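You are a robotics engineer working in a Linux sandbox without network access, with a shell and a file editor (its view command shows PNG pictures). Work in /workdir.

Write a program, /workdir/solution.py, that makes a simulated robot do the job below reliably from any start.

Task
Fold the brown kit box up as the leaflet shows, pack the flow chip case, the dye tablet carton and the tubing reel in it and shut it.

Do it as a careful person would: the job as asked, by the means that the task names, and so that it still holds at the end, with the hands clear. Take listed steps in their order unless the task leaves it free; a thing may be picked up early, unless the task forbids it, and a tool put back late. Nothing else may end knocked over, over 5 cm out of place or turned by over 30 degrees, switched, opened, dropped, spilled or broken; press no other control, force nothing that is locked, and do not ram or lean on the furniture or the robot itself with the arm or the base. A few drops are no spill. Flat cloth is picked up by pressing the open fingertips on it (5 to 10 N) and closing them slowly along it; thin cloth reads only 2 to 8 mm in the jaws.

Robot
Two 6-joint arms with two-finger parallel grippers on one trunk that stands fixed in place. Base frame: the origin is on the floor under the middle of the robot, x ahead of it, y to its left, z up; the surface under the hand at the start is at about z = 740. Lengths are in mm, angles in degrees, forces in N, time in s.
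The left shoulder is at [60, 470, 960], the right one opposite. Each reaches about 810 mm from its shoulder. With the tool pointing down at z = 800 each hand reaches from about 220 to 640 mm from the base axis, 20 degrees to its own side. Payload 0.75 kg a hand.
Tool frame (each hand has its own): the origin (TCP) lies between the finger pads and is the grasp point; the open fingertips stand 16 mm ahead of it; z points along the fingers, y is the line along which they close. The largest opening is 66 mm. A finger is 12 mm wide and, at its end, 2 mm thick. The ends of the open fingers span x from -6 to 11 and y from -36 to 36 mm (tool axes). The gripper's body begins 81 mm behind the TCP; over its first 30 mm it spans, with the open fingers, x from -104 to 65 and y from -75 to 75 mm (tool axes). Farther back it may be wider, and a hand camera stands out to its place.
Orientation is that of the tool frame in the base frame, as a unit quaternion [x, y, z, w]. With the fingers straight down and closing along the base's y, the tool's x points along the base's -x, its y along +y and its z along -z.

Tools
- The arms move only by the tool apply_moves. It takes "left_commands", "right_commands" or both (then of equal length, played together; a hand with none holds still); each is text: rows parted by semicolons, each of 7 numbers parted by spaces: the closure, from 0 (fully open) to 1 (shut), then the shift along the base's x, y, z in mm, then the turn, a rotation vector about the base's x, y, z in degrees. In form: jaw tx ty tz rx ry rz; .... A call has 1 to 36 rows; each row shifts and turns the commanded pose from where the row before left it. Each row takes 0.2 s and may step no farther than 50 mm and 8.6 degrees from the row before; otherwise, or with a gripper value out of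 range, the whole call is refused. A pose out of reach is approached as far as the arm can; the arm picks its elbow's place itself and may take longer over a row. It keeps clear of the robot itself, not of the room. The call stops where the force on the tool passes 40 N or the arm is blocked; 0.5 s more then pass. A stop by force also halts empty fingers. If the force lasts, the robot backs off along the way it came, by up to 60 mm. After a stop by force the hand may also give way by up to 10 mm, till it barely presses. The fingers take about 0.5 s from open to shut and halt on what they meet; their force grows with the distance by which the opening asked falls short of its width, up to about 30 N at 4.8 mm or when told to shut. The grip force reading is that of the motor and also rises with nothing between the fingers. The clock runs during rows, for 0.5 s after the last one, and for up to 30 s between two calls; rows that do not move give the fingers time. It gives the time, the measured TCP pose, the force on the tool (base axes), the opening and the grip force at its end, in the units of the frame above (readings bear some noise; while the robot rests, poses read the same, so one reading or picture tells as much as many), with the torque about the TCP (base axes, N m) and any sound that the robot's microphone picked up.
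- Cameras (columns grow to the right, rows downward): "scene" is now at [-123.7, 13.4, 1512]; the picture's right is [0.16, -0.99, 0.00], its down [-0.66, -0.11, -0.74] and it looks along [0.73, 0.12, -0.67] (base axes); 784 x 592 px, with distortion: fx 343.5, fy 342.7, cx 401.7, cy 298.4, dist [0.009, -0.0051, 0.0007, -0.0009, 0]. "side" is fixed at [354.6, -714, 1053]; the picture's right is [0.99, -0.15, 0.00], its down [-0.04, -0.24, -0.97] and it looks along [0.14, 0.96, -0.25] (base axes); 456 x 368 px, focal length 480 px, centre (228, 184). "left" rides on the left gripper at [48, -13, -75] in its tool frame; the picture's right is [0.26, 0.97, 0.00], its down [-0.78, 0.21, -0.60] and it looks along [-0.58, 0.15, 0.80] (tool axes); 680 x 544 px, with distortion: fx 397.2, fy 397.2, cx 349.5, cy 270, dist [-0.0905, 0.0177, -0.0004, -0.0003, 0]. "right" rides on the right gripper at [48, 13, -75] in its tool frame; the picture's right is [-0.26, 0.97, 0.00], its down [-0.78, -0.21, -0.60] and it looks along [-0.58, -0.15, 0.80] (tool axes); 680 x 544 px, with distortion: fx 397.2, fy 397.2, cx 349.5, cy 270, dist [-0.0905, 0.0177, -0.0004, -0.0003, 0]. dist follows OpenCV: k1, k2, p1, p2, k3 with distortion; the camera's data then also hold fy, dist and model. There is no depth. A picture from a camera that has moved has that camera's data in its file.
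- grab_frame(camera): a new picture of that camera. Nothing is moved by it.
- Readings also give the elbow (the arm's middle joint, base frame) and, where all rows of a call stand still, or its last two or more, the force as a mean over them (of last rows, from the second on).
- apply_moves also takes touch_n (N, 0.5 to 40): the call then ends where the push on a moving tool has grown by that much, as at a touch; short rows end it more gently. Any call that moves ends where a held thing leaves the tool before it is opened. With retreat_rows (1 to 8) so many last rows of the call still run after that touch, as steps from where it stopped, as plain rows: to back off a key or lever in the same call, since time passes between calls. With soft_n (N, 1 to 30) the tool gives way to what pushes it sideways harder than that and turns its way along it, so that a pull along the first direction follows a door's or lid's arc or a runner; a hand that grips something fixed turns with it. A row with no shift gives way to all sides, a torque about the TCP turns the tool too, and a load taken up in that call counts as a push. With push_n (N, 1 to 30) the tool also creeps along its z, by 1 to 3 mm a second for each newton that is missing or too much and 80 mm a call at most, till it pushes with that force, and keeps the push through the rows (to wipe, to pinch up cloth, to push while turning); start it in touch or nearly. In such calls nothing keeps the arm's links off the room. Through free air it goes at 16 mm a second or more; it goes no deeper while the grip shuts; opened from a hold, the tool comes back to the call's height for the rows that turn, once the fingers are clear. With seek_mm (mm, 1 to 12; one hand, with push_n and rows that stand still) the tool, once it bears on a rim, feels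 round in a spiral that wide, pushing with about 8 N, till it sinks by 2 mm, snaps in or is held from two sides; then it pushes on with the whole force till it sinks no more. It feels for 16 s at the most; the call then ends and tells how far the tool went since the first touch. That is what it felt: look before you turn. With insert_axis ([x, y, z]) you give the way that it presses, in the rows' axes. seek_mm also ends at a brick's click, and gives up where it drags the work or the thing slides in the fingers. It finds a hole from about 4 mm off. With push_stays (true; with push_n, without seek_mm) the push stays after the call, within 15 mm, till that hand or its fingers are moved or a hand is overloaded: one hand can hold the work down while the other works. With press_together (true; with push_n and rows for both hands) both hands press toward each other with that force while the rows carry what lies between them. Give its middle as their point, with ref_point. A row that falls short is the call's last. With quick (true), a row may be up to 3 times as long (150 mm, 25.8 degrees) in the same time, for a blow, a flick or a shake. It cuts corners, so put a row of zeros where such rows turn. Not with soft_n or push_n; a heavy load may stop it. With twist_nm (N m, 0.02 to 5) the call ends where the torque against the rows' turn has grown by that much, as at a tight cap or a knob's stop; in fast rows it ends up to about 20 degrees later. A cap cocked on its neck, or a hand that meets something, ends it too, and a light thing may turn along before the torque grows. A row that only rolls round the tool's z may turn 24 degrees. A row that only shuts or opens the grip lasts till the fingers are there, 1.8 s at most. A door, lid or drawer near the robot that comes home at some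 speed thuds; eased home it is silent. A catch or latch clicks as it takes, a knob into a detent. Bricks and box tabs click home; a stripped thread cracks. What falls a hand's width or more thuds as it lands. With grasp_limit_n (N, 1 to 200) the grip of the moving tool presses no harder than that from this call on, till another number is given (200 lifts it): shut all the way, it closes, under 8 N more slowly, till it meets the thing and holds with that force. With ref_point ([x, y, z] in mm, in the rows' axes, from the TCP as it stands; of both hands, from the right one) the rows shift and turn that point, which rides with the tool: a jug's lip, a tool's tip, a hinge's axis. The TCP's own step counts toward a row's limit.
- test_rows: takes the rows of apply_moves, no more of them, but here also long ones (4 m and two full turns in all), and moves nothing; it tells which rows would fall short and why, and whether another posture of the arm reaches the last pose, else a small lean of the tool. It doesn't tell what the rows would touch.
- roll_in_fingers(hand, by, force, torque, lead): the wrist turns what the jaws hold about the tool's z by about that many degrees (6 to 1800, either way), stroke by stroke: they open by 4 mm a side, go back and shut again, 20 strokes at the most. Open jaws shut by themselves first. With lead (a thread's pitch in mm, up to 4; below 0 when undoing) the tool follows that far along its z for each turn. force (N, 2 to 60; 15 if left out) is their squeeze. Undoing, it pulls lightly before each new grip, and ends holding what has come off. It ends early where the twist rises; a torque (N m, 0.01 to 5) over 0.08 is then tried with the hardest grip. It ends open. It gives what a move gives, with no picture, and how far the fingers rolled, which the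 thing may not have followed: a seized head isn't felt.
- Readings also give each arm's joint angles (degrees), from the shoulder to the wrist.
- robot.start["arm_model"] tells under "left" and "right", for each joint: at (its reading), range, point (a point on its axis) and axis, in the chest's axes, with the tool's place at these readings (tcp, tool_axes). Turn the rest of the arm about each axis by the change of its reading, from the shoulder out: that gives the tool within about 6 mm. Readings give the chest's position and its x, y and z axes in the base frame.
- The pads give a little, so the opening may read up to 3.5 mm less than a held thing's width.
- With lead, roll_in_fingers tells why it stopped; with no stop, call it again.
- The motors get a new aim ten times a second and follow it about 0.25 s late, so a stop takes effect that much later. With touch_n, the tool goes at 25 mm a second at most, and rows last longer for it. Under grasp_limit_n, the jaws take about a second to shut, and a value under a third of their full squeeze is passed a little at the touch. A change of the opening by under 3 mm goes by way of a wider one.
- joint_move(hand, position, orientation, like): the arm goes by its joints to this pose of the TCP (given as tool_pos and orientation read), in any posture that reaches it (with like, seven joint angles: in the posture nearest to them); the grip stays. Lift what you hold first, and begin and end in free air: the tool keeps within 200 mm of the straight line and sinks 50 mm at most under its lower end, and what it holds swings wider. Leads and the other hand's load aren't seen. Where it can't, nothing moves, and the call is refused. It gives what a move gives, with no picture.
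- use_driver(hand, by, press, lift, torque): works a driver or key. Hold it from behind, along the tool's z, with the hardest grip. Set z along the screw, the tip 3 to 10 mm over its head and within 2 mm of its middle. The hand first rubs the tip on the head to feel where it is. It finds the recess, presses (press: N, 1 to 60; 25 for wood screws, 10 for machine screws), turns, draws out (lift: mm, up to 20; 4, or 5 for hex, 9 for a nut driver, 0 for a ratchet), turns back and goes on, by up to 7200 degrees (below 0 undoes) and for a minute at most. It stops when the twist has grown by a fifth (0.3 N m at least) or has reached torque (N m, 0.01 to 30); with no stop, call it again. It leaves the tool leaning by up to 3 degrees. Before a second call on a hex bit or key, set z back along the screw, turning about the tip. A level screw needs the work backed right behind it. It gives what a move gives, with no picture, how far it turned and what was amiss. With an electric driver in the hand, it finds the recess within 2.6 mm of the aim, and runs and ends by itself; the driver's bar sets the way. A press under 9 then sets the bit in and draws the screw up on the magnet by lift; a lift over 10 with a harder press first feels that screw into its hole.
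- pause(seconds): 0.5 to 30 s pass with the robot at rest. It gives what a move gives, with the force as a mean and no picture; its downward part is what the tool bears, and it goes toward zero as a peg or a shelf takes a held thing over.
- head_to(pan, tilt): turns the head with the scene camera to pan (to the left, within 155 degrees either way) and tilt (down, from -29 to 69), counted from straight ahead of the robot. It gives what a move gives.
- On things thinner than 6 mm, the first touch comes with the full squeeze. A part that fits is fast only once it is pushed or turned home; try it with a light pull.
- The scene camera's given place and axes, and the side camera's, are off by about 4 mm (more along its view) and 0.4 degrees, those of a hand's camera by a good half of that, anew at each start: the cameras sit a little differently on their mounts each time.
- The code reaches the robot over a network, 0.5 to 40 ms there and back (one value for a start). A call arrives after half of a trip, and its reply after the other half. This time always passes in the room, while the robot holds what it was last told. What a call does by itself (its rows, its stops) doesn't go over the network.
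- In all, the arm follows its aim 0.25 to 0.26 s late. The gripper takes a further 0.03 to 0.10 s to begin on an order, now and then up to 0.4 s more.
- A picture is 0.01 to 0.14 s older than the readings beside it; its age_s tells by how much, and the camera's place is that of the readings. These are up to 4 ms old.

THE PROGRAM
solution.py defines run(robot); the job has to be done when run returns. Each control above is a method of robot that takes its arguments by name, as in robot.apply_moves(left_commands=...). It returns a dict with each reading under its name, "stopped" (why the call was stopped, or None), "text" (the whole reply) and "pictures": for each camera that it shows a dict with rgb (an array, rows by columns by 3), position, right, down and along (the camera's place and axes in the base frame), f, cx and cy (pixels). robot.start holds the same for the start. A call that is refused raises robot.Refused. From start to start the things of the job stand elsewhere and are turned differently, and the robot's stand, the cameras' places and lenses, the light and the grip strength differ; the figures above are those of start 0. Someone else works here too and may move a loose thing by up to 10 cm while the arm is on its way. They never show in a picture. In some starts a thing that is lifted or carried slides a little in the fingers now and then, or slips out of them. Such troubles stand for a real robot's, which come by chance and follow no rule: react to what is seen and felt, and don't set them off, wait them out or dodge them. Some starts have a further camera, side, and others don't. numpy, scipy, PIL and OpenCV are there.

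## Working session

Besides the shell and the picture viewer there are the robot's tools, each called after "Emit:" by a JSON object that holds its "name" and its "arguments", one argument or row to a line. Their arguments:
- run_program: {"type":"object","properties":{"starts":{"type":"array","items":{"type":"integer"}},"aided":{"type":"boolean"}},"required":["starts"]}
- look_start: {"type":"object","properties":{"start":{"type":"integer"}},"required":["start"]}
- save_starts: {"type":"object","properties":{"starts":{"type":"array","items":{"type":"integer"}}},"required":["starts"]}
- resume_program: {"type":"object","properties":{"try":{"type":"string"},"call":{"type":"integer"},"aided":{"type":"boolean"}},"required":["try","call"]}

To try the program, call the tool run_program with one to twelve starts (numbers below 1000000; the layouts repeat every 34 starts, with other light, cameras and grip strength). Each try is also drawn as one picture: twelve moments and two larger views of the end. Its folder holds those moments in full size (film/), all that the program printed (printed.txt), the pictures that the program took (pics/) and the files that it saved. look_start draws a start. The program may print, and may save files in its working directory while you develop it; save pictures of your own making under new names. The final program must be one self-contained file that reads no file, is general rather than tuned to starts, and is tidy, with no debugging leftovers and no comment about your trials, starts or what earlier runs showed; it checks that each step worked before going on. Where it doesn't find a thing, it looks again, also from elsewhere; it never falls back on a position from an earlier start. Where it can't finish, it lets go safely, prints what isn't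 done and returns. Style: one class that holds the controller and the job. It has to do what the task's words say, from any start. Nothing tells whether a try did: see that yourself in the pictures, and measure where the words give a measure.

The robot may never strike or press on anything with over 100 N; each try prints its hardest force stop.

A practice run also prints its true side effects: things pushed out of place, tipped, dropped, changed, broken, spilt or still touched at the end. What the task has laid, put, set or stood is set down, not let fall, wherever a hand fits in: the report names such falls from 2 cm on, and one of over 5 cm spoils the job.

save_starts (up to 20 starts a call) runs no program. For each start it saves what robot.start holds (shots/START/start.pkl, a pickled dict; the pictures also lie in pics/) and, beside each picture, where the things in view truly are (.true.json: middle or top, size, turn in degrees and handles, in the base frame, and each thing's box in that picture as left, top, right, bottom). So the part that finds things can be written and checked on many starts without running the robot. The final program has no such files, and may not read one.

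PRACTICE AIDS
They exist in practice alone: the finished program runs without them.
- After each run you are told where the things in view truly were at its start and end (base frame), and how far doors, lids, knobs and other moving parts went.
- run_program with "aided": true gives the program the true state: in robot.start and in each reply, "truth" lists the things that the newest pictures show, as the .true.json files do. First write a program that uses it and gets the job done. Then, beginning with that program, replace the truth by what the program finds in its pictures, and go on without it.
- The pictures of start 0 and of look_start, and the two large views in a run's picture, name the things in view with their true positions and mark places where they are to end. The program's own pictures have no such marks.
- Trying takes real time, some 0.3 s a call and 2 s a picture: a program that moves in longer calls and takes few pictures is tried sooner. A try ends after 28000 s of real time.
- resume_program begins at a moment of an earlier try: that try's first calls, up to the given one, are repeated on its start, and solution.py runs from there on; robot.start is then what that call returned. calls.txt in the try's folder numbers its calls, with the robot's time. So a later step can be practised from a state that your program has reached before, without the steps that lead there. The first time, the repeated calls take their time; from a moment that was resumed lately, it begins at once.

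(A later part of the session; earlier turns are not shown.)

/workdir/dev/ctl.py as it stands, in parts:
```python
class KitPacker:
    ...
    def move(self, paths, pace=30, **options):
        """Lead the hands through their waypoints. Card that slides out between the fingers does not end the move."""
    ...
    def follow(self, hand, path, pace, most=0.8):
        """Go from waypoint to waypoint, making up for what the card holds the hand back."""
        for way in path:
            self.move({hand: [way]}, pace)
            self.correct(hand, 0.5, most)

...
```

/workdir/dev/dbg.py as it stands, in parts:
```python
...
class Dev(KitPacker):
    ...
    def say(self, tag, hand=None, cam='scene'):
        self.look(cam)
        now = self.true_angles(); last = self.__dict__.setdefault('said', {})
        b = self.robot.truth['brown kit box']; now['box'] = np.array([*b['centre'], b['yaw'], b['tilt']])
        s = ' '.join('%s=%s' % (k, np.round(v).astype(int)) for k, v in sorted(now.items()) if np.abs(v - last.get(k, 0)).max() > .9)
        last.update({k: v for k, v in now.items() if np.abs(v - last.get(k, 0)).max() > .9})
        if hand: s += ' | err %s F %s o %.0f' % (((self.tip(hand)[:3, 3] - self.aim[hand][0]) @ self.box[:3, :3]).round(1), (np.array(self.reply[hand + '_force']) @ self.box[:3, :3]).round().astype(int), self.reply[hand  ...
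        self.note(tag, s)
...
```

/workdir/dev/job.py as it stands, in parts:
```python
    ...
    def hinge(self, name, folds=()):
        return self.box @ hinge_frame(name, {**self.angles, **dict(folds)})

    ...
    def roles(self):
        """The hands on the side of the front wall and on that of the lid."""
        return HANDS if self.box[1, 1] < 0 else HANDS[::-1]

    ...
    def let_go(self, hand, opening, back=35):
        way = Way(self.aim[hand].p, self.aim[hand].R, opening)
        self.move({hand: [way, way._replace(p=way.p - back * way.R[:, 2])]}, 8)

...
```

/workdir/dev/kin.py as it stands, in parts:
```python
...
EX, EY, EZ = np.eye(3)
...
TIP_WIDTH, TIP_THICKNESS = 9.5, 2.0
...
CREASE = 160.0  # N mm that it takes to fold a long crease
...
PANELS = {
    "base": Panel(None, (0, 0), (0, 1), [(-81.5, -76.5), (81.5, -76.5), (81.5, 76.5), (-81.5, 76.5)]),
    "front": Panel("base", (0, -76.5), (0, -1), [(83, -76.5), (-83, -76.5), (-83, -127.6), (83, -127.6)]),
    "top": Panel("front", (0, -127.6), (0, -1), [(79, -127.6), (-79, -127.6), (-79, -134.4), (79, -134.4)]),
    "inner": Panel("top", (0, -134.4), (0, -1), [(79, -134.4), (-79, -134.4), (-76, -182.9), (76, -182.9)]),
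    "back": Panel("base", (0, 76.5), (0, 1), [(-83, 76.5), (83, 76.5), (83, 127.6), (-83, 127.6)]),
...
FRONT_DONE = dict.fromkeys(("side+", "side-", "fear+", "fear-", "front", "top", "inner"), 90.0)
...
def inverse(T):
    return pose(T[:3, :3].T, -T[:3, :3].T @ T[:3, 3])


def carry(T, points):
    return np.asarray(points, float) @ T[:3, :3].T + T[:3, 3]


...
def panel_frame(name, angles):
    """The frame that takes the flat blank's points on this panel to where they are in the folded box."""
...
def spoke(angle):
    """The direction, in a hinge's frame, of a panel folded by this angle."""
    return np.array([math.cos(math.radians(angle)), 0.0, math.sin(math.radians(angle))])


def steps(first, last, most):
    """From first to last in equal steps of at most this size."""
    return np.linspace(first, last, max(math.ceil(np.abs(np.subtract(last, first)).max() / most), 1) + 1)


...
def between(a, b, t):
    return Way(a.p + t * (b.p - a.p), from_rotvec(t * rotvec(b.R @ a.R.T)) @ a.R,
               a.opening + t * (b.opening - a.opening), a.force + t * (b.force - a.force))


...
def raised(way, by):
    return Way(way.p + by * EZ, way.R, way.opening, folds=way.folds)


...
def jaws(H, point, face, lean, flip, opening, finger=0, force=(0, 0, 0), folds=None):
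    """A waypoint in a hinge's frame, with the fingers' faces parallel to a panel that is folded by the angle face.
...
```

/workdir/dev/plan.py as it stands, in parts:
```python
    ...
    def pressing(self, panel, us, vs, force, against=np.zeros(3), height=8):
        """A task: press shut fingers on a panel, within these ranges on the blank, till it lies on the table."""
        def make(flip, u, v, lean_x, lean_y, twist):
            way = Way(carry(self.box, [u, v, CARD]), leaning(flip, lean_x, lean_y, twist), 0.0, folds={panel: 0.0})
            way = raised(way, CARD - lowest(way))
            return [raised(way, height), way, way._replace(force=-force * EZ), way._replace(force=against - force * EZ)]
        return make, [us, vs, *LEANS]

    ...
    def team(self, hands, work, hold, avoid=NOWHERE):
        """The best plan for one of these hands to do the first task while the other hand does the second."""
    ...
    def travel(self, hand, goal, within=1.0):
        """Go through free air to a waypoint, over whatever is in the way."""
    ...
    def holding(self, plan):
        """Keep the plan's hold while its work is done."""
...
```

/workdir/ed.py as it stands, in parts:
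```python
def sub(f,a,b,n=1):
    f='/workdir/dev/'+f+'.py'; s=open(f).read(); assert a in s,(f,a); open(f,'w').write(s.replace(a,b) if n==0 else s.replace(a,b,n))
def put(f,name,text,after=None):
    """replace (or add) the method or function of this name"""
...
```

```bash
cd /workdir && cat dev/vis.py dev/dbg.py e17.py e12.py build.py n.sh ed.py
```

```text
    # ------------------------------------------------------------------ cameras

    def look(self, name):
        """A new picture, with its camera's calibrated pose as T."""
        cam = dict(self.robot.grab_frame(camera=name)["pictures"][name], name=name)
        U, _, V = np.linalg.svd(np.column_stack([cam["right"], cam["down"], cam["along"]]))
        cam["given"] = pose(U @ V, cam["position"])
        cam.setdefault("fy", cam["f"])
        cam["dist"] = np.asarray(cam.get("dist", np.zeros(5)), float)
        if name in HANDS:
            cam["angles"] = self.read_angles(name)
            cam["given"] = inverse(self.read_pose(name)) @ cam["given"]
        cam["T"] = self.camera_pose(cam, self.offset, self.stand, self.mount)
        return self.prepare(cam)

    @staticmethod
    def prepare(cam):
        """Add the smoothed picture, its warmth (red less blue) and the mask of what is not the black robot."""
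        cam["smooth"] = cv2.GaussianBlur(cam["rgb"].astype(np.float32), (0, 0), 0.8)
        cam["warmth"] = cam["smooth"][..., 0] - cam["smooth"][..., 2]
        light = cam["smooth"].max(-1)
        bright = (light > 0.5 * np.percentile(light, 75)).astype(np.uint8)
        bright = cv2.morphologyEx(bright, cv2.MORPH_CLOSE, np.ones((9, 9)))
        cam["free"] = cv2.erode(bright, np.ones((7, 7)), borderValue=0)
        return cam

    @staticmethod
    def camera_pose(cam, offset, stand, mount):
        name = cam["name"]
        carrier = stand[name] @ arm_frames(name, cam["angles"] + offset[name])[-1] if name in HANDS else np.eye(4)
        return nudged(carrier @ cam["given"], mount.get(name, np.zeros(6)))

    @staticmethod
    def sample(image, pixels):
        pixels = pixels.astype(np.float32)
        return cv2.remap(image, pixels[..., 0], pixels[..., 1], cv2.INTER_LINEAR, borderValue=0)

    def outline_matches(self, cam, box, reach):
        """Points of the flat blank's outline, the card edges found near them and the normals, in pixels."""
        points, outward = [], []
        for a, b in zip(OUTLINE, np.roll(OUTLINE, -1, 0)):
            d = unit(b - a)
            for t in np.arange(3, np.linalg.norm(b - a) - 2.9, 4):
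                points.append([*(a + d * t), CARD])
                outward.append([d[1], -d[0], 0])
        points, outward = np.array(points), np.array(outward)
        at = project(cam, carry(box, points))
        tangent = project(cam, carry(box, points + np.cross(EZ, outward))) - at
        normal = tangent[:, ::-1] * [-1, 1] / (np.linalg.norm(tangent, axis=1, keepdims=True) + 1e-9)
        shifts = np.arange(-reach - 2, reach + 2.01, 0.5)
        line = at[:, None] + shifts[:, None] * normal[:, None]
        warmth, free = self.sample(cam["warmth"], line), self.sample(cam["free"], line)
        drop = (warmth[:, :-4] - warmth[:, 4:]) * free[:, 2:-2]
        k = drop[:, 1:-1].argmax(1) + 1
        a, b, c = (drop[np.arange(len(k)), k + i] for i in (-1, 0, 1))
        shift = shifts[k + 2] + 0.25 * (a - c) / np.minimum(a - 2 * b + c, -1e-6)
        good = (b > 12) & (a <= b) & (c <= b) & (a > 0) & (c > 0)
        return points[good], (at + shift[:, None] * normal)[good], normal[good]

    def fit_camera(self, cam, reaches):
        """Move the camera till the blank's outline fits; gives the matches that then agree."""
        for reach in reaches:
            points, found, normal = self.outline_matches(cam, self.box, reach)
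            if len(points) < 40:
                return None

            def misses(x):
                return ((project({**cam, "T": nudged(cam["T"], x)}, carry(self.box, points)) - found) * normal).sum(1)

            x = least_squares(lambda x: np.append(misses(x), x * 0.15), np.zeros(6), loss="cauchy",
                              f_scale=reach / 6, max_nfev=20).x
            agree = np.abs(misses(x)) < 0.6
            cam = {**cam, "T": nudged(cam["T"], x)}
        return (points[agree], found[agree], normal[agree]) if agree.mean() > 0.75 and agree.sum() > 70 else None

    def adjust(self, views, errors, box):
        """Fit the arms' and cameras' errors and the blank's place, counted from box, to the views of the blank."""

        def split(x):
            stand = {h: pose(from_rotvec([*e[3:], 0]), SHOULDER[h] + e[:3]) @ pose(p=-SHOULDER[h])
                     for h, e in zip(HANDS, x[12:22].reshape(2, 5))}
            return (dict(zip(HANDS, x[:12].reshape(2, 6))), stand,
                    dict(zip(HANDS + ("scene",), x[22:40].reshape(3, 6))), nudged(box, [*x[40:43], 0, 0, x[43]]))

        def misses(x):
            offset, stand, mount, blank = split(x)
            parts = [x / ERROR_SPREAD]
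            for cam, (points, found, normal) in views:
                T = self.camera_pose(cam, offset, stand, mount)
                parts.append(((project({**cam, "T": T}, carry(blank, points)) - found) * normal).sum(1) / 1.5)
            return np.concatenate(parts)

        fit = least_squares(misses, errors, method="lm", max_nfev=6 * len(errors))
        self.offset, self.stand, self.mount, self.box = split(fit.x)
        for hand in HANDS:
            T = self.tip(hand, self.posture[hand] - self.trim[hand])
            self.aim[hand] = Way(T[:3, 3], T[:3, :3])
        self.residual = 1.5 * np.sqrt(np.mean(fit.fun[len(errors):] ** 2))
        return fit.x

    def viewpoint(self, hand, target, R, distance):
        """The waypoint from which the hand's camera has the target just beyond the fingertips."""
        eye, gaze = R @ ([48, -13 * SIDE[hand], -75] - TIP), R @ unit([-0.42, 0.11 * SIDE[hand], 0.9])
        return Way(target - distance * gaze - eye, R)

    def next_viewpoint(self, hand, taken, rng):
        """A viewpoint over the blank, within easy reach, that is most unlike the postures taken."""
        best, score = None, -1
        for _ in range(120):
            R = from_rotvec([*rng.uniform(-32, 32, 2), 0]) @ turn(EZ, rng.uniform(-180, 180)) @ DOWN
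            target = carry(self.box, [0, rng.uniform(-40, 130), 0])
            view = self.viewpoint(hand, target, R, rng.uniform(230, 320))
            p, q = view.p, self.solve(hand, view)
            body = p - 120 * R[:, 2]
            if (q is None or q[2] < 30 or q[4] < 25 or p[2] < TABLE_Z + 70 or unit(target - p)[2] > -0.72
                    or not 270 < body[0] < self.box[0, 3] + 70 or p[0] < 250 or SIDE[hand] * body[1] < -120):
                continue
            novelty = min([np.linalg.norm((q - t) * [1, 1.5, 1.5, 1, 1, 0.5]) for t in taken] + [-abs(q[5]) + 400])
            if novelty > score and self.plan({hand: [view]}, 45):
                best, score = view, novelty
        return best

    def calibrate(self):
        """Look at the flat blank from several postures to learn where the fingers truly are."""
        scene = self.look("scene")
        views = [(scene, self.fit_camera(scene, (8, 4, 2)))]
        rng, errors, box = np.random.default_rng(0), 0 * ERROR_SPREAD, self.box
        for hand in HANDS:
            taken = []
            while len(taken) < 12 and sum(cam["name"] == hand for cam, _ in views) < 7:
                self.reach(hand, [self.next_viewpoint(hand, taken, rng)], 50)
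                taken.append(self.posture[hand])
                cam = self.look(hand)
                matches = self.fit_camera(cam, (45, 30, 15, 8, 4, 3))
                if matches:
                    views.append((cam, matches))
                    errors = self.adjust(views, errors, box)
            self.move({hand: [self.park_pose(hand)]}, 45)


np.set_printoptions(precision=2, suppress=True, linewidth=200)
SHORT = {'right side':'side+','left side':'side-','right front ear':'fear+','left front ear':'fear-','right back ear':'bear+','left back ear':'bear-','front wall':'front','wall top':'top','inner wall':'inner','back wall':'back','lid':'lid','lid flap':'flap','right lid wing':'wing+','left lid wing':'wing-'}
def truth_angles(T):
    A = {SHORT[k[14:]]: t['now'] for k, t in T.items() if k[14:] in SHORT}
    for k, t in T.items():
        n = SHORT.get(k[14:], '')
        if 'ear' in n and 'side' + n[-1] not in A and 'brown kit box' in T:
            a = np.array(t['axis']) @ turn(EZ, T['brown kit box']['yaw']); s = 1 if n[-1] == '+' else -1
            a = a * s * (1 if n[0] == 'b' else -1); A['side' + n[-1]] = math.degrees(math.atan2(math.hypot(a[1], a[2]), s * a[0]))
    return A
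class Spy:
    def __init__(self, robot):
        self.r = robot; self.start = robot.start; self.n = 0; self.log = []; self.truth = {}; self.npic = 0
        self.eat(robot.start)
    def eat(self, r):
        self.fresh = [t['name'] for t in r.get('truth', [])]
        for t in r.get('truth', []): self.truth[t['name']] = t
    def __getattr__(self, k):
        def f(**kw):
            self.n += 1
            r = getattr(self.r, k)(**kw); self.eat(r)
            self.log.append((k, kw, {a: b for a, b in r.items() if a != 'pictures'}))
            for l in r['text'].splitlines():
                if 'sound' in l or 'heard' in l or 'microphone' in l: OUT.write('[%d] %s\n' % (self.n, l))
            return r
        return f
OUT = open('notes.txt', 'w')
class Dev(KitPacker):
    def __init__(self, robot):
        super().__init__(Spy(robot)); self.robot.Refused = robot.Refused; self.shots = []
    def note(self, *a):
        OUT.write('[%d] ' % self.robot.n + ' '.join('%.2f' % x if isinstance(x, float) else str(x) for x in a) + '\n'); OUT.flush()
    def true_box(self):
        b = self.robot.truth['brown kit box']; return pose(turn(EZ, b['yaw']), [*b['centre'][:2], TABLE_Z])
    def true_angles(self):
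        return truth_angles({k: self.robot.truth[k] for k in self.robot.fresh})
    def tell(self, tag, hand=None):
        s = ''
        if 'brown kit box' in self.robot.truth:
            b = self.robot.truth['brown kit box']
            s = 'box %d %d %d y%d t%d ' % (*b['centre'], b['yaw'], b['tilt']) + ' '.join('%s=%.1f' % kv for kv in sorted(self.true_angles().items()) if abs(kv[1]) > .25)
        if hand:
            s += ' | tip %s err %s F %s' % (carry(inverse(self.box), self.tip(hand)[:3, 3]).round(1), ((self.tip(hand)[:3, 3] - self.aim[hand][0]) @ self.box[:3, :3]).round(1), (np.array(self.reply[hand + '_force']) @ self.box[:3, :3]).round(1))
        self.note(tag, s)
    def say(self, tag, hand=None, cam='scene'):
        self.look(cam)
        now = self.true_angles(); last = self.__dict__.setdefault('said', {})
        b = self.robot.truth['brown kit box']; now['box'] = np.array([*b['centre'], b['yaw'], b['tilt']])
        s = ' '.join('%s=%s' % (k, np.round(v).astype(int)) for k, v in sorted(now.items()) if np.abs(v - last.get(k, 0)).max() > .9)
        last.update({k: v for k, v in now.items() if np.abs(v - last.get(k, 0)).max() > .9})
        if hand: s += ' | err %s F %s o %.0f' % (((self.tip(hand)[:3, 3] - self.aim[hand][0]) @ self.box[:3, :3]).round(1), (np.array(self.reply[hand + '_force']) @ self.box[:3, :3]).round().astype(int), self.reply[hand + '_opening'])
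        self.note(tag, s)
    def cheat(self):
        self.angles.update(self.true_angles())
        A, B = [], []
        for k in self.robot.fresh:
            t = self.robot.truth[k]
            if k in SIZES: self.things[k] = pose(turn(EZ, t['yaw']), t['centre'])
            if k[14:] in SHORT and 'wing' not in k:
                A.append(hinge_frame(SHORT[k[14:]], self.angles)[:3, 3]); B.append(t['pivot'])
        T = self.true_box()
        x = least_squares(lambda x: (carry(nudged(T, [x[0], x[1], 0, 0, 0, x[2]]), A) - B)[:, :2].ravel(), np.zeros(3)).x
        T = nudged(T, [x[0], x[1], 0, 0, 0, x[2]])
        if 'bias' not in self.__dict__: self.bias = self.box @ inverse(T)
        self.box = self.bias @ T
    def step(self, tag, *need):
        self.park(*HANDS); self.say('=> ' + tag); self.cheat()
        left = set(need) - set(self.true_angles())
        for c in ('side', 'left', 'right'):
            if left and (c != 'side' or self.__dict__.get('has_side', 1)):
                try: self.look(c)
                except Exception: self.has_side = 0; continue
                got = {k: v for k, v in self.true_angles().items() if k in left}; self.angles.update(got); left -= set(got); self.note(c, got)
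        self.mark(tag)
    def state(self):
        s = {k: v for k, v in self.__dict__.items() if k not in ('robot', 'shots', 'reply')}
        s['aim'] = {h: tuple(w) for h, w in self.aim.items()}
        return pickle.loads(pickle.dumps(s))
    def look(self, name):
        cam = super().look(name)
        self.shots.append(dict({k: v for k, v in cam.items() if not (isinstance(v, np.ndarray) and v.size > 100)}, n=self.robot.n, state=self.state(), reply={k: v for k, v in self.reply.items() if k != 'pictures'}, truth={k: self.robot.truth[k] for k in self.robot.fresh}))
        return cam
    def move(self, paths, *a, **k):
        super().move(paths, *a, **k)
        self.robot.log[-1][2]['ctl'] = {h: (self.command[h], self.way[h], self.posture[h] - self.trim[h], self.aim[h].force) for h in paths}
    def mark(self, tag):
        pickle.dump(self.state(), open('state_%s.pkl' % tag, 'wb')); self.note('MARK ' + tag, 't', self.reply.get('time_s'))
    def restore(self, blob, n):
        self.__dict__.update(pickle.loads(blob)); self.robot.n = n
        self.aim = {h: Way(*w) for h, w in self.aim.items()}
        if self.lead['left'].shape != LEAD.shape: self.lead = {h: LEAD.copy() for h in HANDS}; self.lags = {h: [] for h in HANDS}
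    def finish(self):
        pickle.dump((self.shots, self.robot.log), open('log.pkl', 'wb'))
def run(robot):
    d = Dev(robot)
    try:
        if RESUME: d.restore(*RESUME)
        experiment(d)
    except Exception as e:
        import traceback; d.note('EXC', repr(e)[:150], [(f.name, f.lineno) for f in traceback.extract_tb(e.__traceback__)][:1:-1][:4]); print('EXCEPTION')
    d.finish()
def setup(d):
    d.box=d.true_box()
    d.move({h:[d.park_pose(h)] for h in HANDS},45)
    for h in HANDS: d.anchor(h)
    d.reply=d.robot.head_to(pan=0,tilt=55)
    d.calibrate()
    d.note(difference(d.true_box(),d.box),d.residual,d.mount)
    d.look('scene'); d.mark('cal')
tn=lambda a: math.tan(math.radians(a)); sn=lambda a: math.sin(math.radians(a)); cs=lambda a: math.cos(math.radians(a))
def leaf(d,x=650,y0=-330,y1=90):
    d.furniture=np.vstack([shell((110,-560,770),(180,560,843),25),[(x+h*.26,y,740+h) for h in range(0,266,20) for y in range(y0,y1+1,20)]])
def experiment(d):
    leaf(d); d.say('start'); d.cheat(); d.clicks=0
    d.roll_over(); d.step('roll')
    if d.angles['front']<85: return
    d.fold_ear('bear+',152); d.step('b+','bear+')
    d.fold_ear('bear-',152); d.step('b-','bear-')
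    d.prop_lid(); d.step('prop','back','lid','flap')
    d.lead_panel('lid',125,[(-25,0,25),(-30,0,30)],{'back':88,'lid':10,'flap':0},{'back':52,'lid':15,'flap':0}); d.step('back','back','lid')
    for m,s in (('+',1),('-',-1)):
        d.lead_panel('wing'+m,24,[np.sort([s*26,s*30,s*33]),np.sort([s*55,s*75,s*95])],{'wing'+m:90},{'wing'+m:50}); d.step('w'+m,'wing'+m,'back','lid')
    d.lead_panel('flap',20,[(-20,0,20),(-40,0,40)],{'back':15,'lid':0,'flap':90},{'back':17,'lid':0,'flap':50}); d.step('flap','back','lid','flap')
def experiment(d):
    leaf(d); d.say('start'); d.cheat()
    d.fold_side('side+'); d.step('f+')
    d.fold_side('side-'); d.step('f-')
    if min(d.angles['side+'],d.angles['side-'])<65: return
    d.fold_ear('fear+',150); d.step('e+','fear+')
    d.fold_ear('fear-',150); d.step('e-','fear-')
    if min(d.angles['fear+'],d.angles['fear-'])<65: return
    d.raise_front(); d.step('front','front','top','inner')
    if d.angles['front']<30: return
    d.roll_over(); d.step('roll')
import sys,re,os
# build.py experiment.py [rundir tag]
src=''.join(open('dev/'+f).read() for f in ('kin.py','ctl.py','vis.py','plan.py','job.py','dbg.py') if os.path.exists('dev/'+f))+open(sys.argv[1]).read()
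if len(sys.argv)>2:
    n=int(re.findall(r'\[(\d+)\] MARK %s '%re.escape(sys.argv[3]),open(f'runs/{sys.argv[2]}/notes.txt').read())[-1])
    src+='\nRESUME=(%r,%d)\n'%(open(f'runs/{sys.argv[2]}/state_{sys.argv[3]}.pkl','rb').read(),n); print('call',n)
else: src+='\nRESUME=None\n'
open('solution.py','w').write(src); compile(src,'s','exec')
#!/bin/bash
# notes of a run (default newest)
R=${1:-$(ls runs | tail -1)}; cat runs/$R*/notes.txt | tr -s ' ' | cut -c1-${2:-220}
def sub(f,a,b,n=1):
    f='/workdir/dev/'+f+'.py'; s=open(f).read(); assert a in s,(f,a); open(f,'w').write(s.replace(a,b) if n==0 else s.replace(a,b,n))
def put(f,name,text,after=None):
    """replace (or add) the method or function of this name"""
    import re
    f='/workdir/dev/'+f+'.py'; s=open(f).read()
    def span(name):
        m=re.search(r'^( *)(@[\w.()]+\n *)?def %s\('%name,s,re.M)
        if not m: return None
        e=re.search(r'\n+(?= {0,%d}\S)'%len(m.group(1)),s[m.end():])
        return m.start(),(m.end()+e.start() if e else len(s.rstrip('\n')))
    sp=span(name); text=text.strip('\n'); gap='\n\n' if text.startswith(' ') else '\n\n\n'
    if sp and not text: s=s[:sp[0]]+s[sp[1]:].lstrip('\n')
    elif sp: s=s[:sp[0]]+text+s[sp[1]:]
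    elif after: e=span(after)[1]; s=s[:e]+gap+text+s[e:]
    else: s=s.rstrip('\n')+gap+text+'\n'
    open(f,'w').write(s)
```

```bash
cd /workdir && cat dry.py mont.py; ls runs; ./n.sh 039_start2 | tail -30; ./n.sh 037_start2 | tail; ./n.sh 038_start2 | tail -20; cat e15.py e16.py
```

```text
# dry run of solution.py against an ideal kinematic robot; angles after each step: DRY dict in the experiment
import sys,pickle,os,time,numpy as np
os.makedirs('/tmp/dry',exist_ok=True)
run=sys.argv[1]; shots,log=pickle.load(open(f'runs/{run}/log.pkl','rb'))
src=open('solution.py').read(); os.chdir('/tmp/dry')
G={}; exec(compile(src,'solution.py','exec'),G)
class R:
    Refused=Exception
    start=dict([l[2] for l in log if 'left_tool_pos' in l[2]][-1],truth=list(shots[-1]['truth'].values()))
    def __getattr__(s,k): return lambda **kw: dict(s.start,stopped=None,text='',left_force=np.zeros(3),right_force=np.zeros(3))
D=G['Dev']; D.read_angles=lambda s,h: s.posture[h]-s.trim[h] if h in s.trim else np.zeros(6)+30
D.look=lambda s,n: None; D.learn_lag=lambda s,h:None; D.say=lambda *a:None
peak={}; last={}
mv=D.move
def move(s,paths,*a,**k):
    mv(s,paths,*a,**k)
    for p in paths.values():
        for w in p:
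            for n,v in w.folds.items():
                if n!='base': peak[n]=max(peak.get(n,0),v); last[n]=v
D.move=move
def step(s,tag,*a):
    s.park(*G['HANDS'])
    for n,v in peak.items(): s.angles[n]=max(s.angles[n],.595*v-3*(v<100))
    if tag in('back','flap'): s.angles.update({n:last[n] for n in ('back','lid')})
    if peak.get('inner',0)>85: s.angles.update({n:90 for n in ('front','top','inner','fear+','fear-','side+','side-')})
    peak.clear(); s.note('step',tag,time.process_time())
D.step=step
G['run'](R()); print(''.join(l for l in open('notes.txt') if ']  a' not in l)[-1800:])
import sys
from PIL import Image
# mont.py out cols scale files[:x0,y0,x1,y1][@rot]
out,cols,sc=sys.argv[1],int(sys.argv[2]),float(sys.argv[3])
ims=[]
for f in sys.argv[4:]:
    rot=0
    if '@' in f: f,r=f.split('@'); rot=int(r)
    c=None
    if ':' in f: f,c=f.split(':'); c=tuple(map(int,c.split(',')))
    im=Image.open(f).convert('RGB')
    if c: im=im.crop(c)
    if rot: im=im.rotate(rot,expand=True)
    ims.append(im.resize((int(im.width*sc),int(im.height*sc)),Image.LANCZOS))
w=max(i.width for i in ims);h=max(i.height for i in ims)
W=Image.new('RGB',(w*cols,h*((len(ims)+cols-1)//cols)))
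for i,im in enumerate(ims): W.paste(im,(w*(i%cols),h*(i//cols)))
W.save(out)
003_start0
004_start0
005_start2
005_start8
006_start26
007_start2
008_start2
009_start2
010_start2
011_start2
012_start2
013_start2
014_start2
015_start2
016_start2
017_start2
018_start2
019_start2
020_start2
021_start2
022_start2
023_start2
024_start2
025_start2
026_start2
027_start2
028_start2
029_start2
030_start2
031_start2
032_start2
033_start2
034_start2
035_start2
036_start2
037_start2
038_start2
039_start2
[266] start 
[266] plan 0.52 left [ 1. 5. 20. 5.]
[286] 100 box=[ 401 11 741 -172 0] fear+=99 fear-=98 front=91 inner=47 side-=84 top=52 | err [-1.1 0.3 1. ] F [ 2 -2 9] o 48
[287] stop stopped in row 2 (left hand): 
[293] 142 box=[ 402 8 741 -173 0] fear+=89 fear-=89 front=88 inner=87 lid=18 side+=86 side-=86 top=55 | err [0.5 1.4 1.9] F [ 0 -2 5] o 34
[295] squeezed front=89 inner=108 side+=87 side-=87 top=58 | err [0.9 7.7 7.9] F [ 1 -2 10] o 18
[297] out front=90 inner=119 side+=88 side-=88 | err [ 0.6 -1.4 4.9] F [ 2 -4 12] o 11
[299] rocked box=[ 400 9 741 -172 0] top=60 | err [3.5 2.8 3. ] F [1 0 4] o 8
[301] out top=57 | err [ 2.9 -2. 1.7] F [ 3 -3 9] o 12
[303] rocked top=60 | err [3.6 2.7 0.6] F [0 3 2] o 8
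[305] out top=57 | err [ 3.5 -2. -0.5] F [ 1 -1 4] o 12
[307] rocked box=[ 399 10 741 -172 0] top=60 | err [ 5. 1.9 -1. ] F [-1 4 0] o 8
[309] out top=57 | err [ 4.3 -2.6 -2.3] F [ 2 -2 4] o 12
[311] rocked top=60 | err [ 4.9 1.9 -2.4] F [0 4 0] o 8
[318] => roll box=[ 396 12 741 -170 0] fear+=88 fear-=86 front=52 inner=71 side+=85 side-=82 top=34
[318] MARK roll t 721.60
[296] [90, 80, 40] inner=21 | err [ 1.5 -2.5 0.9] F [ 0 -2 5] o 30
[298] [90, 80, 51] inner=28 top=98 | err [1.1 0.4 2.2] F [ 1 -3 8] o 30
[300] [90, 80, 61] inner=39 | err [1.2 0.7 1.4] F [ 0 -1 6] o 31
[302] [90, 80, 69] front=88 inner=49 | err [1.5 0.8 1.1] F [ 1 -3 5] o 30
[304] squeezed inner=63 | err [1.4 6.9 3.9] F [-1 6 0] o 22
[304] MARK sq t 672.60
[306] hard inner=68 top=93 | err [1.4 6.6 4. ] F [-1 5 0] o 20
[308] eased | err [1.4 6.6 4. ] F [-1 5 0] o 20
[315] => roll box=[ 400 10 742 -172 0] fear+=87 fear-=86 front=52 inner=36 side+=85 side-=82 top=57
[315] MARK roll t 694.90
[305] start | err [1.4 7. 3.9] F [-1 7 0] o 22
[309] t5 box=[ 401 10 741 -172 0] inner=86 side+=89 side-=89 top=81 | err [ 1. -0.7 3.5] F [ 1 -2 4] o 16
[311] t10 box=[ 402 10 741 -173 0] inner=97 top=74 | err [-0.1 -4.1 1.9] F [ 3 -5 6] o 14
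[313] t15 box=[ 402 9 741 -173 0] front=90 inner=106 top=69 | err [-1.2 -6.4 0.4] F [ 1 -5 7] o 13
[315] t20 top=65 | err [-1.3 -7.9 -0.3] F [ 3 -8 6] o 16
[317] t10 inner=102 top=72 | err [-1.6 -3.3 1.5] F [ 5 -9 9] o 13
[319] t0 box=[ 403 9 741 -173 0] fear+=91 fear-=91 inner=104 top=70 | err [-1.5 2.2 4.2] F [ 2 -5 8] o 12
[321] t-8 front=90 inner=106 top=74 | err [-1.7 4.5 5.8] F [ 1 -2 4] o 10
[322] heard: click, click
[323] t-15 inner=100 top=80 | err [-1.6 7. 7.2] F [ 2 -2 5] o 13
[325] t0 fear+=90 fear-=90 | err [-1.5 0.1 5.4] F [-1 -1 3] o 8
[327] eased front=90 inner=99 | err [-0.6 0.1 0.3] F [-1 3 -1] o 19
def experiment(d):
    leaf(d); d.say('start'); d.cheat()
    d.roll_over(); d.step('roll')
def experiment(d):
    leaf(d); hand='left'; d.say('start',hand,hand)
    G=d.hinge('top',{'front':90}); w=d.aim[hand]
    for h in HANDS: d.move({h:[d.aim[h]]})
    def tilted(a,up=0):
        R=turn(G[:3,1],a); c=carry(G,[-5,0,-1.5]); return w._replace(p=c+R@(w.p-c)+up*EZ+G[:3,2]*3,R=R@w.R)
    for a,up in ((5,1),(10,2),(15,3),(20,3),(10,2),(0,0),(-8,-2),(-15,-4),(0,-4)):
        d.move({hand:[tilted(a,up)]},5,grasp_limit_n=200); d.say('t%d'%a,hand,hand)
    d.move({hand:[w._replace(opening=18)]*3}); d.say('eased',hand,hand)
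```

```bash
cd /workdir && ls runs/037_start2; ./n.sh 037_start2 | head -12; grep -n "def roll_over" -A42 runs/037_start2/*.py | cut -c1-200 | head -60
```

```text
calls.txt
film
film.png
log.pkl
notes.txt
pics
printed.txt
solution.py
state_roll.pkl
state_sq.pkl
[266] start 
[266] plan 0.16 left [-1. 0. 20. 0.]
[286] [90, 70, 30] box=[ 400 12 741 -172 0] fear+=97 fear-=97 front=91 inner=26 lid=17 side+=88 side-=88 top=75 | err [ 0.2 -1.2 -0.9] F [-1 0 5] o 49
[287] stop stopped in row 3 (left hand): 
[290] stop stopped in row 1 (left hand): 
[294] [90, 76, 32] box=[ 401 11 741 -172 0] fear+=90 fear-=90 front=87 inner=18 side+=90 side-=90 top=96 | err [ 0.5 0.3 -4.4] F [-3 6 2] o 31
[296] [90, 80, 40] inner=21 | err [ 1.5 -2.5 0.9] F [ 0 -2 5] o 30
[298] [90, 80, 51] inner=28 top=98 | err [1.1 0.4 2.2] F [ 1 -3 8] o 30
[300] [90, 80, 61] inner=39 | err [1.2 0.7 1.4] F [ 0 -1 6] o 31
[302] [90, 80, 69] front=88 inner=49 | err [1.5 0.8 1.1] F [ 1 -3 5] o 30
[304] squeezed inner=63 | err [1.4 6.9 3.9] F [-1 6 0] o 22
[304] MARK sq t 672.60
933:    def roll_over(self):
934-        """Push the inner wall over the ears and wipe it down with one finger, then squeeze it home against the other."""
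935-        G = self.hinge("top", {"front": 90})
936-        front, rolled = self.angles["front"] - 12, min(self.angles["top"] + self.angles["inner"], 80)
937-        stages = ([(a, rolled, 35) for a in steps(front, 90, 12)] + [(90, a, 35) for a in steps(rolled, 100, 10)[1:]]
938-                  + [(90, 108, 20), (90, 120, 23), (90, 131, 27), (90, 141, 33), (90, 149, 40)])
939-
940-        def roll(flip, along, tilt, lean):
941-            path = []
942-            for a, b, radius in stages:
943-                top = min(0.7 * b, 80)
944-                folds = {"fear+": 90, "fear-": 90, "front": a, "top": top, "inner": b - top}
945-                T = inverse(G) @ self.box @ panel_frame("inner", folds)
946-                point = carry(T, [along, PANELS["inner"].crease[1] - radius, 0]) - TIP_THICKNESS * EZ * (b < 80)
947-                force = T[:3, 2] * CREASE / radius * min(b / 50, 1) if b < 90 else -EX * CREASE / radius
948-                face = -tilt * np.clip((149 - b) / 40, 0, 1)
949-                path.append(jaws(G, point, face, lean, flip, 48 if b <= 100 else 30, 1, force, folds))
950-            return path + [jaws(G, -38 * EX + 3.4 * EZ + (point @ EY) * EY, 0, lean, flip, 0.0, folds=FRONT_DONE)]
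951-
952-        work, hold = (roll, [(-30, 0, 30), (14, 20, 30), (-30, 0, 30)]), self.pressing("base", (-45, 0, 45), (10, 40, 62), 20)
953-        with self.holding(self.team(self.roles()[:1], work, hold)) as (_, hand, path, _, _):
954-            self.travel(hand, raised(path[0], 30), 3)
955-            self.follow(hand, path[:-7], 5, 1.0)
956-            for way in path[-7:-1]:
957-                self.follow(hand, [way], 4, 1.0)
958-                self.say(str([round(a) for a in way.folds.values()][2:]), hand, hand)
959-            self.move({hand: [between(*path[-2:], t)._replace(opening=0) for t in steps(0, 1, 0.25)] + path[-1:] * 3}, 30, grasp_limit_n=10)
960-            self.say('squeezed', hand, hand)
961-            self.mark('sq')
962-            self.move({hand: path[-1:] * 3}, 30, grasp_limit_n=200)
963-            self.say('hard', hand, hand)
964-            self.move({hand: [path[-1]._replace(opening=16)] * 3}, 30)
965-            self.say('eased', hand, hand)
966-            self.let_go(hand, 60, 50)
967-
968-
969-np.set_printoptions(precision=2, suppress=True, linewidth=200)
970-SHORT = {'right side':'side+','left side':'side-','right front ear':'fear+','left front ear':'fear-','right back ear':'bear+','left back ear':'bear-','front wall':'front','wall top':'top','inner w
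971-def truth_angles(T):
972-    A = {SHORT[k[14:]]: t['now'] for k, t in T.items() if k[14:] in SHORT}
973-    for k, t in T.items():
974-        n = SHORT.get(k[14:], '')
975-        if 'ear' in n and 'side' + n[-1] not in A and 'brown kit box' in T:
```

```bash
cd /workdir && cat > /tmp/p.py <<'EOF'
from ed import *
put('job','roll_over','''
    def roll_over(self):
        """Push the inner wall over the ears and wipe it down with one finger, then squeeze it and rock its tabs home."""
        G, clicks = self.hinge("top", {"front": 90}), self.clicks
        front, rolled = self.angles["front"] - 12, min(self.angles["top"] + self.angles["inner"], 80)
        stages = ([(a, rolled, 35) for a in steps(front, 90, 12)] + [(90, a, 35) for a in steps(rolled, 100, 10)[1:]]
                  + [(90, 108, 20), (90, 120, 23), (90, 131, 27), (90, 141, 33), (90, 149, 40)])

        def roll(flip, along, tilt, lean):
            path = []
            for a, b, radius in stages:
                top = min(0.7 * b, 80)
                folds = {"fear+": 90, "fear-": 90, "front": a, "top": top, "inner": b - top}
                T = inverse(G) @ self.box @ panel_frame("inner", folds)
                point = carry(T, [along, PANELS["inner"].crease[1] - radius, 0]) - TIP_THICKNESS * EZ * (b < 80)
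                force = T[:3, 2] * CREASE / radius * min(b / 50, 1) if b < 90 else -EX * CREASE / radius
                path.append(jaws(G, point, -tilt * min((149 - b) / 40, 1), lean, flip, 48 if b <= 100 else 30, 1, force, folds))
            return path + [jaws(G, [up - 5, point[1], 3.4] - 33 * spoke(face), face, lean, flip, 0.0, folds=FRONT_DONE)
                           for face, up in ((0, 0), (-13, 3), (16, -4))]

        work, hold = (roll, [(-30, 0, 30), (14, 20, 30), (-30, 0, 30)]), self.pressing("base", (-45, 0, 45), (10, 40, 62), 20)
        with self.holding(self.team(self.roles()[:1], work, hold)) as (_, hand, (*path, upright, out, inward), _, _):
            self.travel(hand, raised(path[0], 30), 3)
            self.follow(hand, path[:-5], 5, 1.0)
            self.say('100', hand, hand)
            for way in path[-5:]:
                self.follow(hand, [way], 4, 1.0)
                self.say('wipe', hand, hand)
            self.move({hand: [between(path[-1], upright, t)._replace(opening=0) for t in (0, 0.3, 0.6, 1, 1, 1, 1)]}, grasp_limit_n=10)
            self.say('squeezed', hand, hand)
            for attempt in range(4):
                self.move({hand: [out, out]}, 4, grasp_limit_n=200)
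                self.say('out', hand, hand)
                self.move({hand: [inward, inward]}, 4)
                self.say('in', hand, hand)
                if self.clicks > clicks:
                    break
            self.move({hand: [upright]}, 4)
            self.let_go(hand, 60, 50)
''')
EOF
python3 /tmp/p.py 2>&1 || PYTHONPATH=. python3 /tmp/p.py; python3 build.py e17.py 033_start2 front
```

```text
call 265
```

Emit:
{"name": "resume_program", "arguments": {
  "try": "033_start2",
  "call": 265,
  "aided": true
}}

```text
start 2: the program ran to its end; ended at 725 s after 61 calls; force stops 0; side effects: none; picture: runs/040_start2/film.png
truly, at the start (base frame, mm): brown kit box middle [409.0, 7.0, 741.0], turned -174.0 degrees; flow chip case middle [539.0, 295.0, 749.0], turned 75.0 degrees; brown kit box inside top [409.0, 6.0, 743.0], turned -174.0 degrees; dye tablet carton middle [351.0, 259.0, 749.0], turned 76.0 degrees; tubing reel middle [324.0, -370.0, 749.0], turned -8.0 degrees; brown kit box right back ear middle [312.0, -105.0, 741.0], turned to 0.0 degrees (shut 90.0, open 0.0); brown kit box right lid wing middle [333.0, -204.0, 741.0], turned to 0.0 degrees (shut 90.0, open 0.0); brown kit box back wall middle [419.0, -95.0, 741.0], turned to -0.0 degrees (shut 90.0, open 0.0); brown kit box lid middle [429.0, -191.0, 741.0], turned to 0.0 degrees (shut 90.0, open 0.0); brown kit box right side middle [302.0, -4.0, 741.0], turned to -0.0 degrees (shut 90.0, open 0.0); brown kit box inner wall middle [393.0, 166.0, 741.0], turned to -0.0 degrees (shut 90.0, open 0.0); brown kit box lid flap middle [438.0, -283.0, 741.0], turned to 0.0 degrees (shut 90.0, open 0.0); brown kit box wall top middle [395.0, 138.0, 741.0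], turned to -0.0 degrees (shut 90.0, open 0.0); brown kit box left back ear middle [525.0, -83.0, 741.0], turned to 0.0 degrees (shut 90.0, open 0.0); brown kit box left lid wing middle [525.0, -185.0, 741.0], turned to 0.0 degrees (shut 90.0, open 0.0); brown kit box front wall middle [398.0, 109.0, 741.0], turned to -0.0 degrees (shut 90.0, open 0.0)
truly, at the end (base frame, mm): brown kit box middle [396.0, 14.0, 741.0], turned -170.0 degrees; flow chip case middle [539.0, 295.0, 749.0], turned 75.0 degrees; brown kit box inside top [397.0, 12.0, 743.0], turned -170.0 degrees; dye tablet carton middle [351.0, 259.0, 749.0], turned 76.0 degrees; tubing reel middle [324.0, -370.0, 749.0], turned -8.0 degrees; brown kit box lid flap middle [446.0, -266.0, 790.0], turned to 0.9 degrees (shut 90.0, open 0.0); brown kit box right lid wing middle [336.0, -199.0, 764.0], turned to 0.2 degrees (shut 90.0, open 0.0); brown kit box lid middle [430.0, -179.0, 763.0], turned to 17.2 degrees (shut 90.0, open 0.0); brown kit box wall top middle [378.0, 121.0, 785.0], turned to 34.7 degrees (shut 90.0, open 0.0); brown kit box left lid wing middle [526.0, -165.0, 764.0], turned to 0.2 degrees (shut 90.0, open 0.0); brown kit box inner wall middle [382.0, 98.0, 798.0], turned to 71.2 degrees (shut 90.0, open 0.0); brown kit box front wall middle [380.0, 105.0, 762.0], turned to 52.1 degrees (shut 90.0, open 0.0); brown kit box right back ear middle [329.0, -101.0, 767.0], turned to -5.6 degrees (shut 90.0, open 0.0); brown kit box left front ear middle [438.0, 98.0, 771.0], turned to 85.5 degrees (shut 90.0, open 0.0); brown kit box right front ear middle [330.0, 78.0, 770.0], turned to 87.5 degrees (shut 90.0, open 0.0); brown kit box back wall middle [414.0, -87.0, 741.0], turned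 to -0.0 degrees (shut 90.0, open 0.0)
truly, parts that move: brown kit box right back ear turns from 90 (shut) to 0 (open) degrees: 0 at the start, -5.7 to 0 on the way, -5.6 at the end; brown kit box right lid wing turns from 90 (shut) to 0 (open) degrees: 0 at the start, 0 to 0.2 on the way, 0.2 at the end; brown kit box back wall turns from 90 (shut) to 0 (open) degrees: -0 at the start, -0 to 2.2 on the way, -0 at the end; brown kit box lid turns from 90 (shut) to 0 (open) degrees: 0 at the start, 0 to 17.2 on the way, 17.2 at the end; brown kit box right side turns from 90 (shut) to 0 (open) degrees: -0 at the start, -0 to 88.1 on the way, 84.7 at the end; brown kit box inner wall turns from 90 (shut) to 0 (open) degrees: -0 at the start, -0 to 120 on the way, 71.2 at the end; brown kit box lid flap turns from 90 (shut) to 0 (open) degrees: 0 at the start, 0 to 1 on the way, 0.9 at the end; brown kit box wall top turns from 90 (shut) to 0 (open) degrees: -0 at the start, -0 to 61.9 on the way, 34.7 at the end
```

```bash
cd /workdir && ./n.sh
```

```text
[266] start 
[266] plan 0.72 left [ 1. 12. 18. 4.]
[287] 100 box=[ 401 12 741 -172 0] fear+=100 fear-=98 front=91 inner=47 side-=84 top=51 | err [0.1 0.2 1.6] F [ 1 -3 8] o 48
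[288] stop stopped in row 3 (left hand): 
[292] wipe fear+=89 fear-=89 front=87 inner=66 side-=85 top=57 | err [ 0.1 -0.9 -3.8] F [-1 3 4] o 30
[294] wipe inner=68 side+=85 top=58 | err [ 0.3 -1.2 -0.6] F [ 1 -1 6] o 30
[296] wipe fear+=92 fear-=92 front=89 inner=74 | err [-0.1 0.2 1. ] F [ 1 -3 6] o 30
[298] wipe inner=82 side-=86 | err [-0.4 0.1 2. ] F [ 0 -2 6] o 30
[300] wipe inner=92 side+=87 | err [-1.1 0.2 -0.3] F [ 1 -2 6] o 30
[302] squeezed fear+=90 fear-=90 inner=110 side-=87 top=59 | err [-1.6 3.2 2.9] F [0 1 1] o 16
[304] out front=90 inner=120 side+=88 top=56 | err [-1.8 -5.2 -1.1] F [ 0 -1 3] o 12
[306] in back=2 box=[ 401 12 744 -172 2] inner=118 top=62 | err [-1.9 7.9 7.9] F [ 2 -2 7] o 12
[308] out back=0 box=[ 401 12 741 -172 0] inner=120 top=56 | err [-1.8 -5. -2.3] F [ 0 -1 2] o 12
[310] in back=2 box=[ 401 12 744 -172 2] inner=118 top=62 | err [-1.8 7.6 7.7] F [ 1 -3 7] o 12
[312] out back=0 box=[ 401 12 741 -172 0] inner=120 top=55 | err [-1.6 -5.2 -3.1] F [ 0 -1 2] o 12
[314] in back=2 box=[ 401 12 744 -172 2] inner=118 top=62 | err [-1.3 7.6 7.4] F [ 2 -4 6] o 12
[316] out back=0 box=[ 401 12 741 -172 0] inner=120 top=55 | err [-1.6 -5.5 -3.4] F [-1 0 1] o 12
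[318] in back=2 box=[ 401 12 744 -172 2] inner=118 lid=17 top=62 | err [-1.3 7.5 7.5] F [ 1 -2 7] o 12
[326] => roll back=0 box=[ 396 14 741 -170 0] fear+=88 fear-=86 front=52 inner=71 side+=85 side-=82 top=35
[326] MARK roll t 725.10
```

```bash
cd /workdir && ls runs/037_start2/pics runs/040_start2/pics | head -60
```

```text
runs/037_start2/pics:
312_scene.json
312_scene.png
313_scene.json
313_scene.png
334_left.json
334_left.png
342_left.json
342_left.png
344_left.json
344_left.png
346_left.json
346_left.png
348_left.json
348_left.png
350_left.json
350_left.png
352_left.json
352_left.png
354_left.json
354_left.png
356_left.json
356_left.png
364_scene.json
364_scene.png

runs/040_start2/pics:
312_scene.json
312_scene.png
313_scene.json
313_scene.png
335_left.json
335_left.png
340_left.json
340_left.png
342_left.json
342_left.png
344_left.json
344_left.png
346_left.json
346_left.png
348_left.json
348_left.png
350_left.json
350_left.png
352_left.json
352_left.png
354_left.json
354_left.png
356_left.json
356_left.png
358_left.json
358_left.png
360_left.json
360_left.png
363_left.json
363_left.png
365_left.json
365_left.png
367_left.json
```

```bash
cd /workdir && python3 mont.py /tmp/m.png 3 0.62 runs/037_start2/pics/{334,342,344}_left.png runs/040_start2/pics/{335,340,342}_left.png
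```

```text
(no output)
```

View /tmp/m.png

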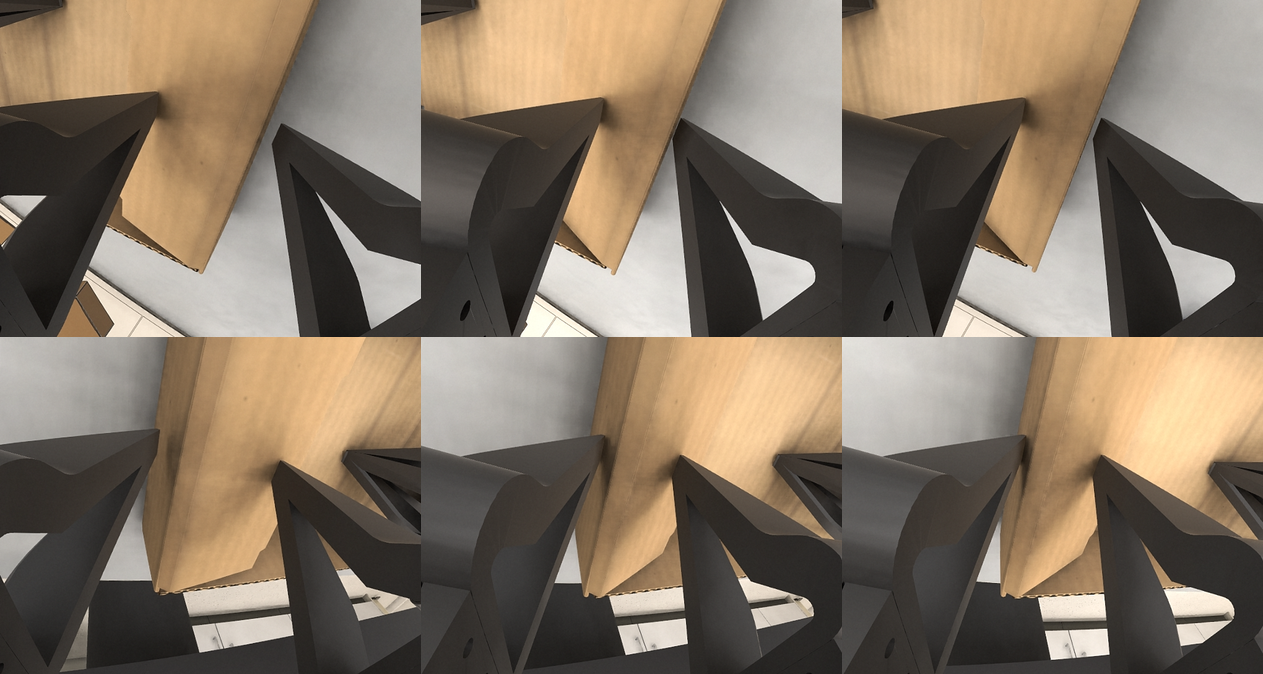

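```bash
cd /workdir && cat > p.py <<'EOF'
from ed import *
sub('job','''[(a, rolled, 35) for a in steps(front, 90, 12)] + [(90, a, 35) for a in steps(rolled, 100, 10)[1:]]
                  + [(90, 108, 20), (90, 120, 23), (90, 131, 27)''','''[(a, rolled, 18) for a in steps(front, 90, 12)] + [(90, a, 15) for a in steps(rolled, 100, 15)[1:]]
                  + [(90, 112, 15), (90, 122, 20), (90, 131, 27)''')
sub('job','48 if b <= 100 else 30','30')
sub('job','''- TIP_THICKNESS * EZ * (b < 80)
''','''- TIP_THICKNESS * EZ * (b < 80)
                point[2] = min(point[2], carry(T, [along, -183, 0])[2] - TIP_THICKNESS) if b < 80 else point[2]
''')
EOF
python3 p.py; python3 build.py e17.py 033_start2 front
```

```text
call 265
```

Emit:
{"name": "resume_program", "arguments": {
  "try": "033_start2",
  "call": 265,
  "aided": true
}}

```text
start 2: the program ran to its end; ended at 1089 s after 186 calls; force stops 0; side effects: none; picture: runs/041_start2/film.png
truly, at the start (base frame, mm): brown kit box middle [409.0, 7.0, 741.0], turned -174.0 degrees; flow chip case middle [539.0, 295.0, 749.0], turned 75.0 degrees; brown kit box inside top [409.0, 6.0, 743.0], turned -174.0 degrees; dye tablet carton middle [351.0, 259.0, 749.0], turned 76.0 degrees; tubing reel middle [324.0, -370.0, 749.0], turned -8.0 degrees; brown kit box right back ear middle [312.0, -105.0, 741.0], turned to 0.0 degrees (shut 90.0, open 0.0); brown kit box right lid wing middle [333.0, -204.0, 741.0], turned to 0.0 degrees (shut 90.0, open 0.0); brown kit box back wall middle [419.0, -95.0, 741.0], turned to -0.0 degrees (shut 90.0, open 0.0); brown kit box lid middle [429.0, -191.0, 741.0], turned to 0.0 degrees (shut 90.0, open 0.0); brown kit box right side middle [302.0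, -4.0, 741.0], turned to -0.0 degrees (shut 90.0, open 0.0); brown kit box inner wall middle [393.0, 166.0, 741.0], turned to -0.0 degrees (shut 90.0, open 0.0); brown kit box lid flap middle [438.0, -283.0, 741.0], turned to 0.0 degrees (shut 90.0, open 0.0); brown kit box wall top middle [395.0, 138.0, 741.0], turned to -0.0 degrees (shut 90.0, open 0.0); brown kit box left back ear middle [525.0, -83.0, 741.0], turned to 0.0 degrees (shut 90.0, open 0.0); brown kit box left lid wing middle [525.0, -185.0, 741.0], turned to 0.0 degrees (shut 90.0, open 0.0); brown kit box front wall middle [398.0, 109.0, 741.0], turned to -0.0 degrees (shut 90.0, open 0.0)
truly, at the end (base frame, mm): brown kit box middle [405.0, 11.0, 741.0], turned -173.0 degrees; flow chip case middle [539.0, 295.0, 749.0], turned 75.0 degrees; brown kit box inside top [406.0, 9.0, 743.0], turned -173.0 degrees; dye tablet carton middle [351.0, 259.0, 749.0], turned 76.0 degrees; tubing reel middle [324.0, -370.0, 749.0], turned -8.0 degrees; brown kit box lid flap middle [440.0, -252.0, 825.0], turned to 41.5 degrees (shut 90.0, open 0.0); brown kit box right lid wing middle [341.0, -188.0, 790.0], turned to 48.6 degrees (shut 90.0, open 0.0); brown kit box lid middle [430.0, -180.0, 775.0], turned to 21.8 degrees (shut 90.0, open 0.0); brown kit box left lid wing middle [519.0, -165.0, 790.0], turned to 49.0 degrees (shut 90.0, open 0.0); brown kit box wall top middle [396.0, 84.0, 793.0], turned to 82.0 degrees (shut 90.0, open 0.0); brown kit box front wall middle [395.0, 87.0, 767.0], turned to 89.5 degrees (shut 90.0, open 0.0); brown kit box inner wall middle [396.0, 80.0, 768.0], turned to 97.1 degrees (shut 90.0, open 0.0); brown kit box right back ear middle [362.0, -72.0, 768.0],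 turned to 83.0 degrees (shut 90.0, open 0.0); brown kit box back wall middle [419.0, -91.0, 743.0], turned to 3.5 degrees (shut 90.0, open 0.0); brown kit box left back ear middle [468.0, -57.0, 768.0], turned to 86.3 degrees (shut 90.0, open 0.0)
truly, parts that move: brown kit box right back ear turns from 90 (shut) to 0 (open) degrees: 0 at the start, -5.7 to 146 on the way, 83 at the end; brown kit box right lid wing turns from 90 (shut) to 0 (open) degrees: 0 at the start, 0 to 88.1 on the way, 48.6 at the end; brown kit box back wall turns from 90 (shut) to 0 (open) degrees: -0 at the start, -0.3 to 56.1 on the way, 3.5 at the end; brown kit box lid turns from 90 (shut) to 0 (open) degrees: 0 at the start, 0 to 47.4 on the way, 21.8 at the end; brown kit box right side turns from 90 (shut) to 0 (open) degrees: -0 at the start, -0 to 91.4 on the way, 88.8 at the end; brown kit box inner wall turns from 90 (shut) to 0 (open) degrees: -0 at the start, -0 to 108.3 on the way, 97.1 at the end; brown kit box lid flap turns from 90 (shut) to 0 (open) degrees: 0 at the start, -1.1 to 82.4 on the way, 41.5 at the end; brown kit box wall top turns from 90 (shut) to 0 (open) degrees: -0 at the start, -0 to 98.5 on the way, 82 at the end
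```

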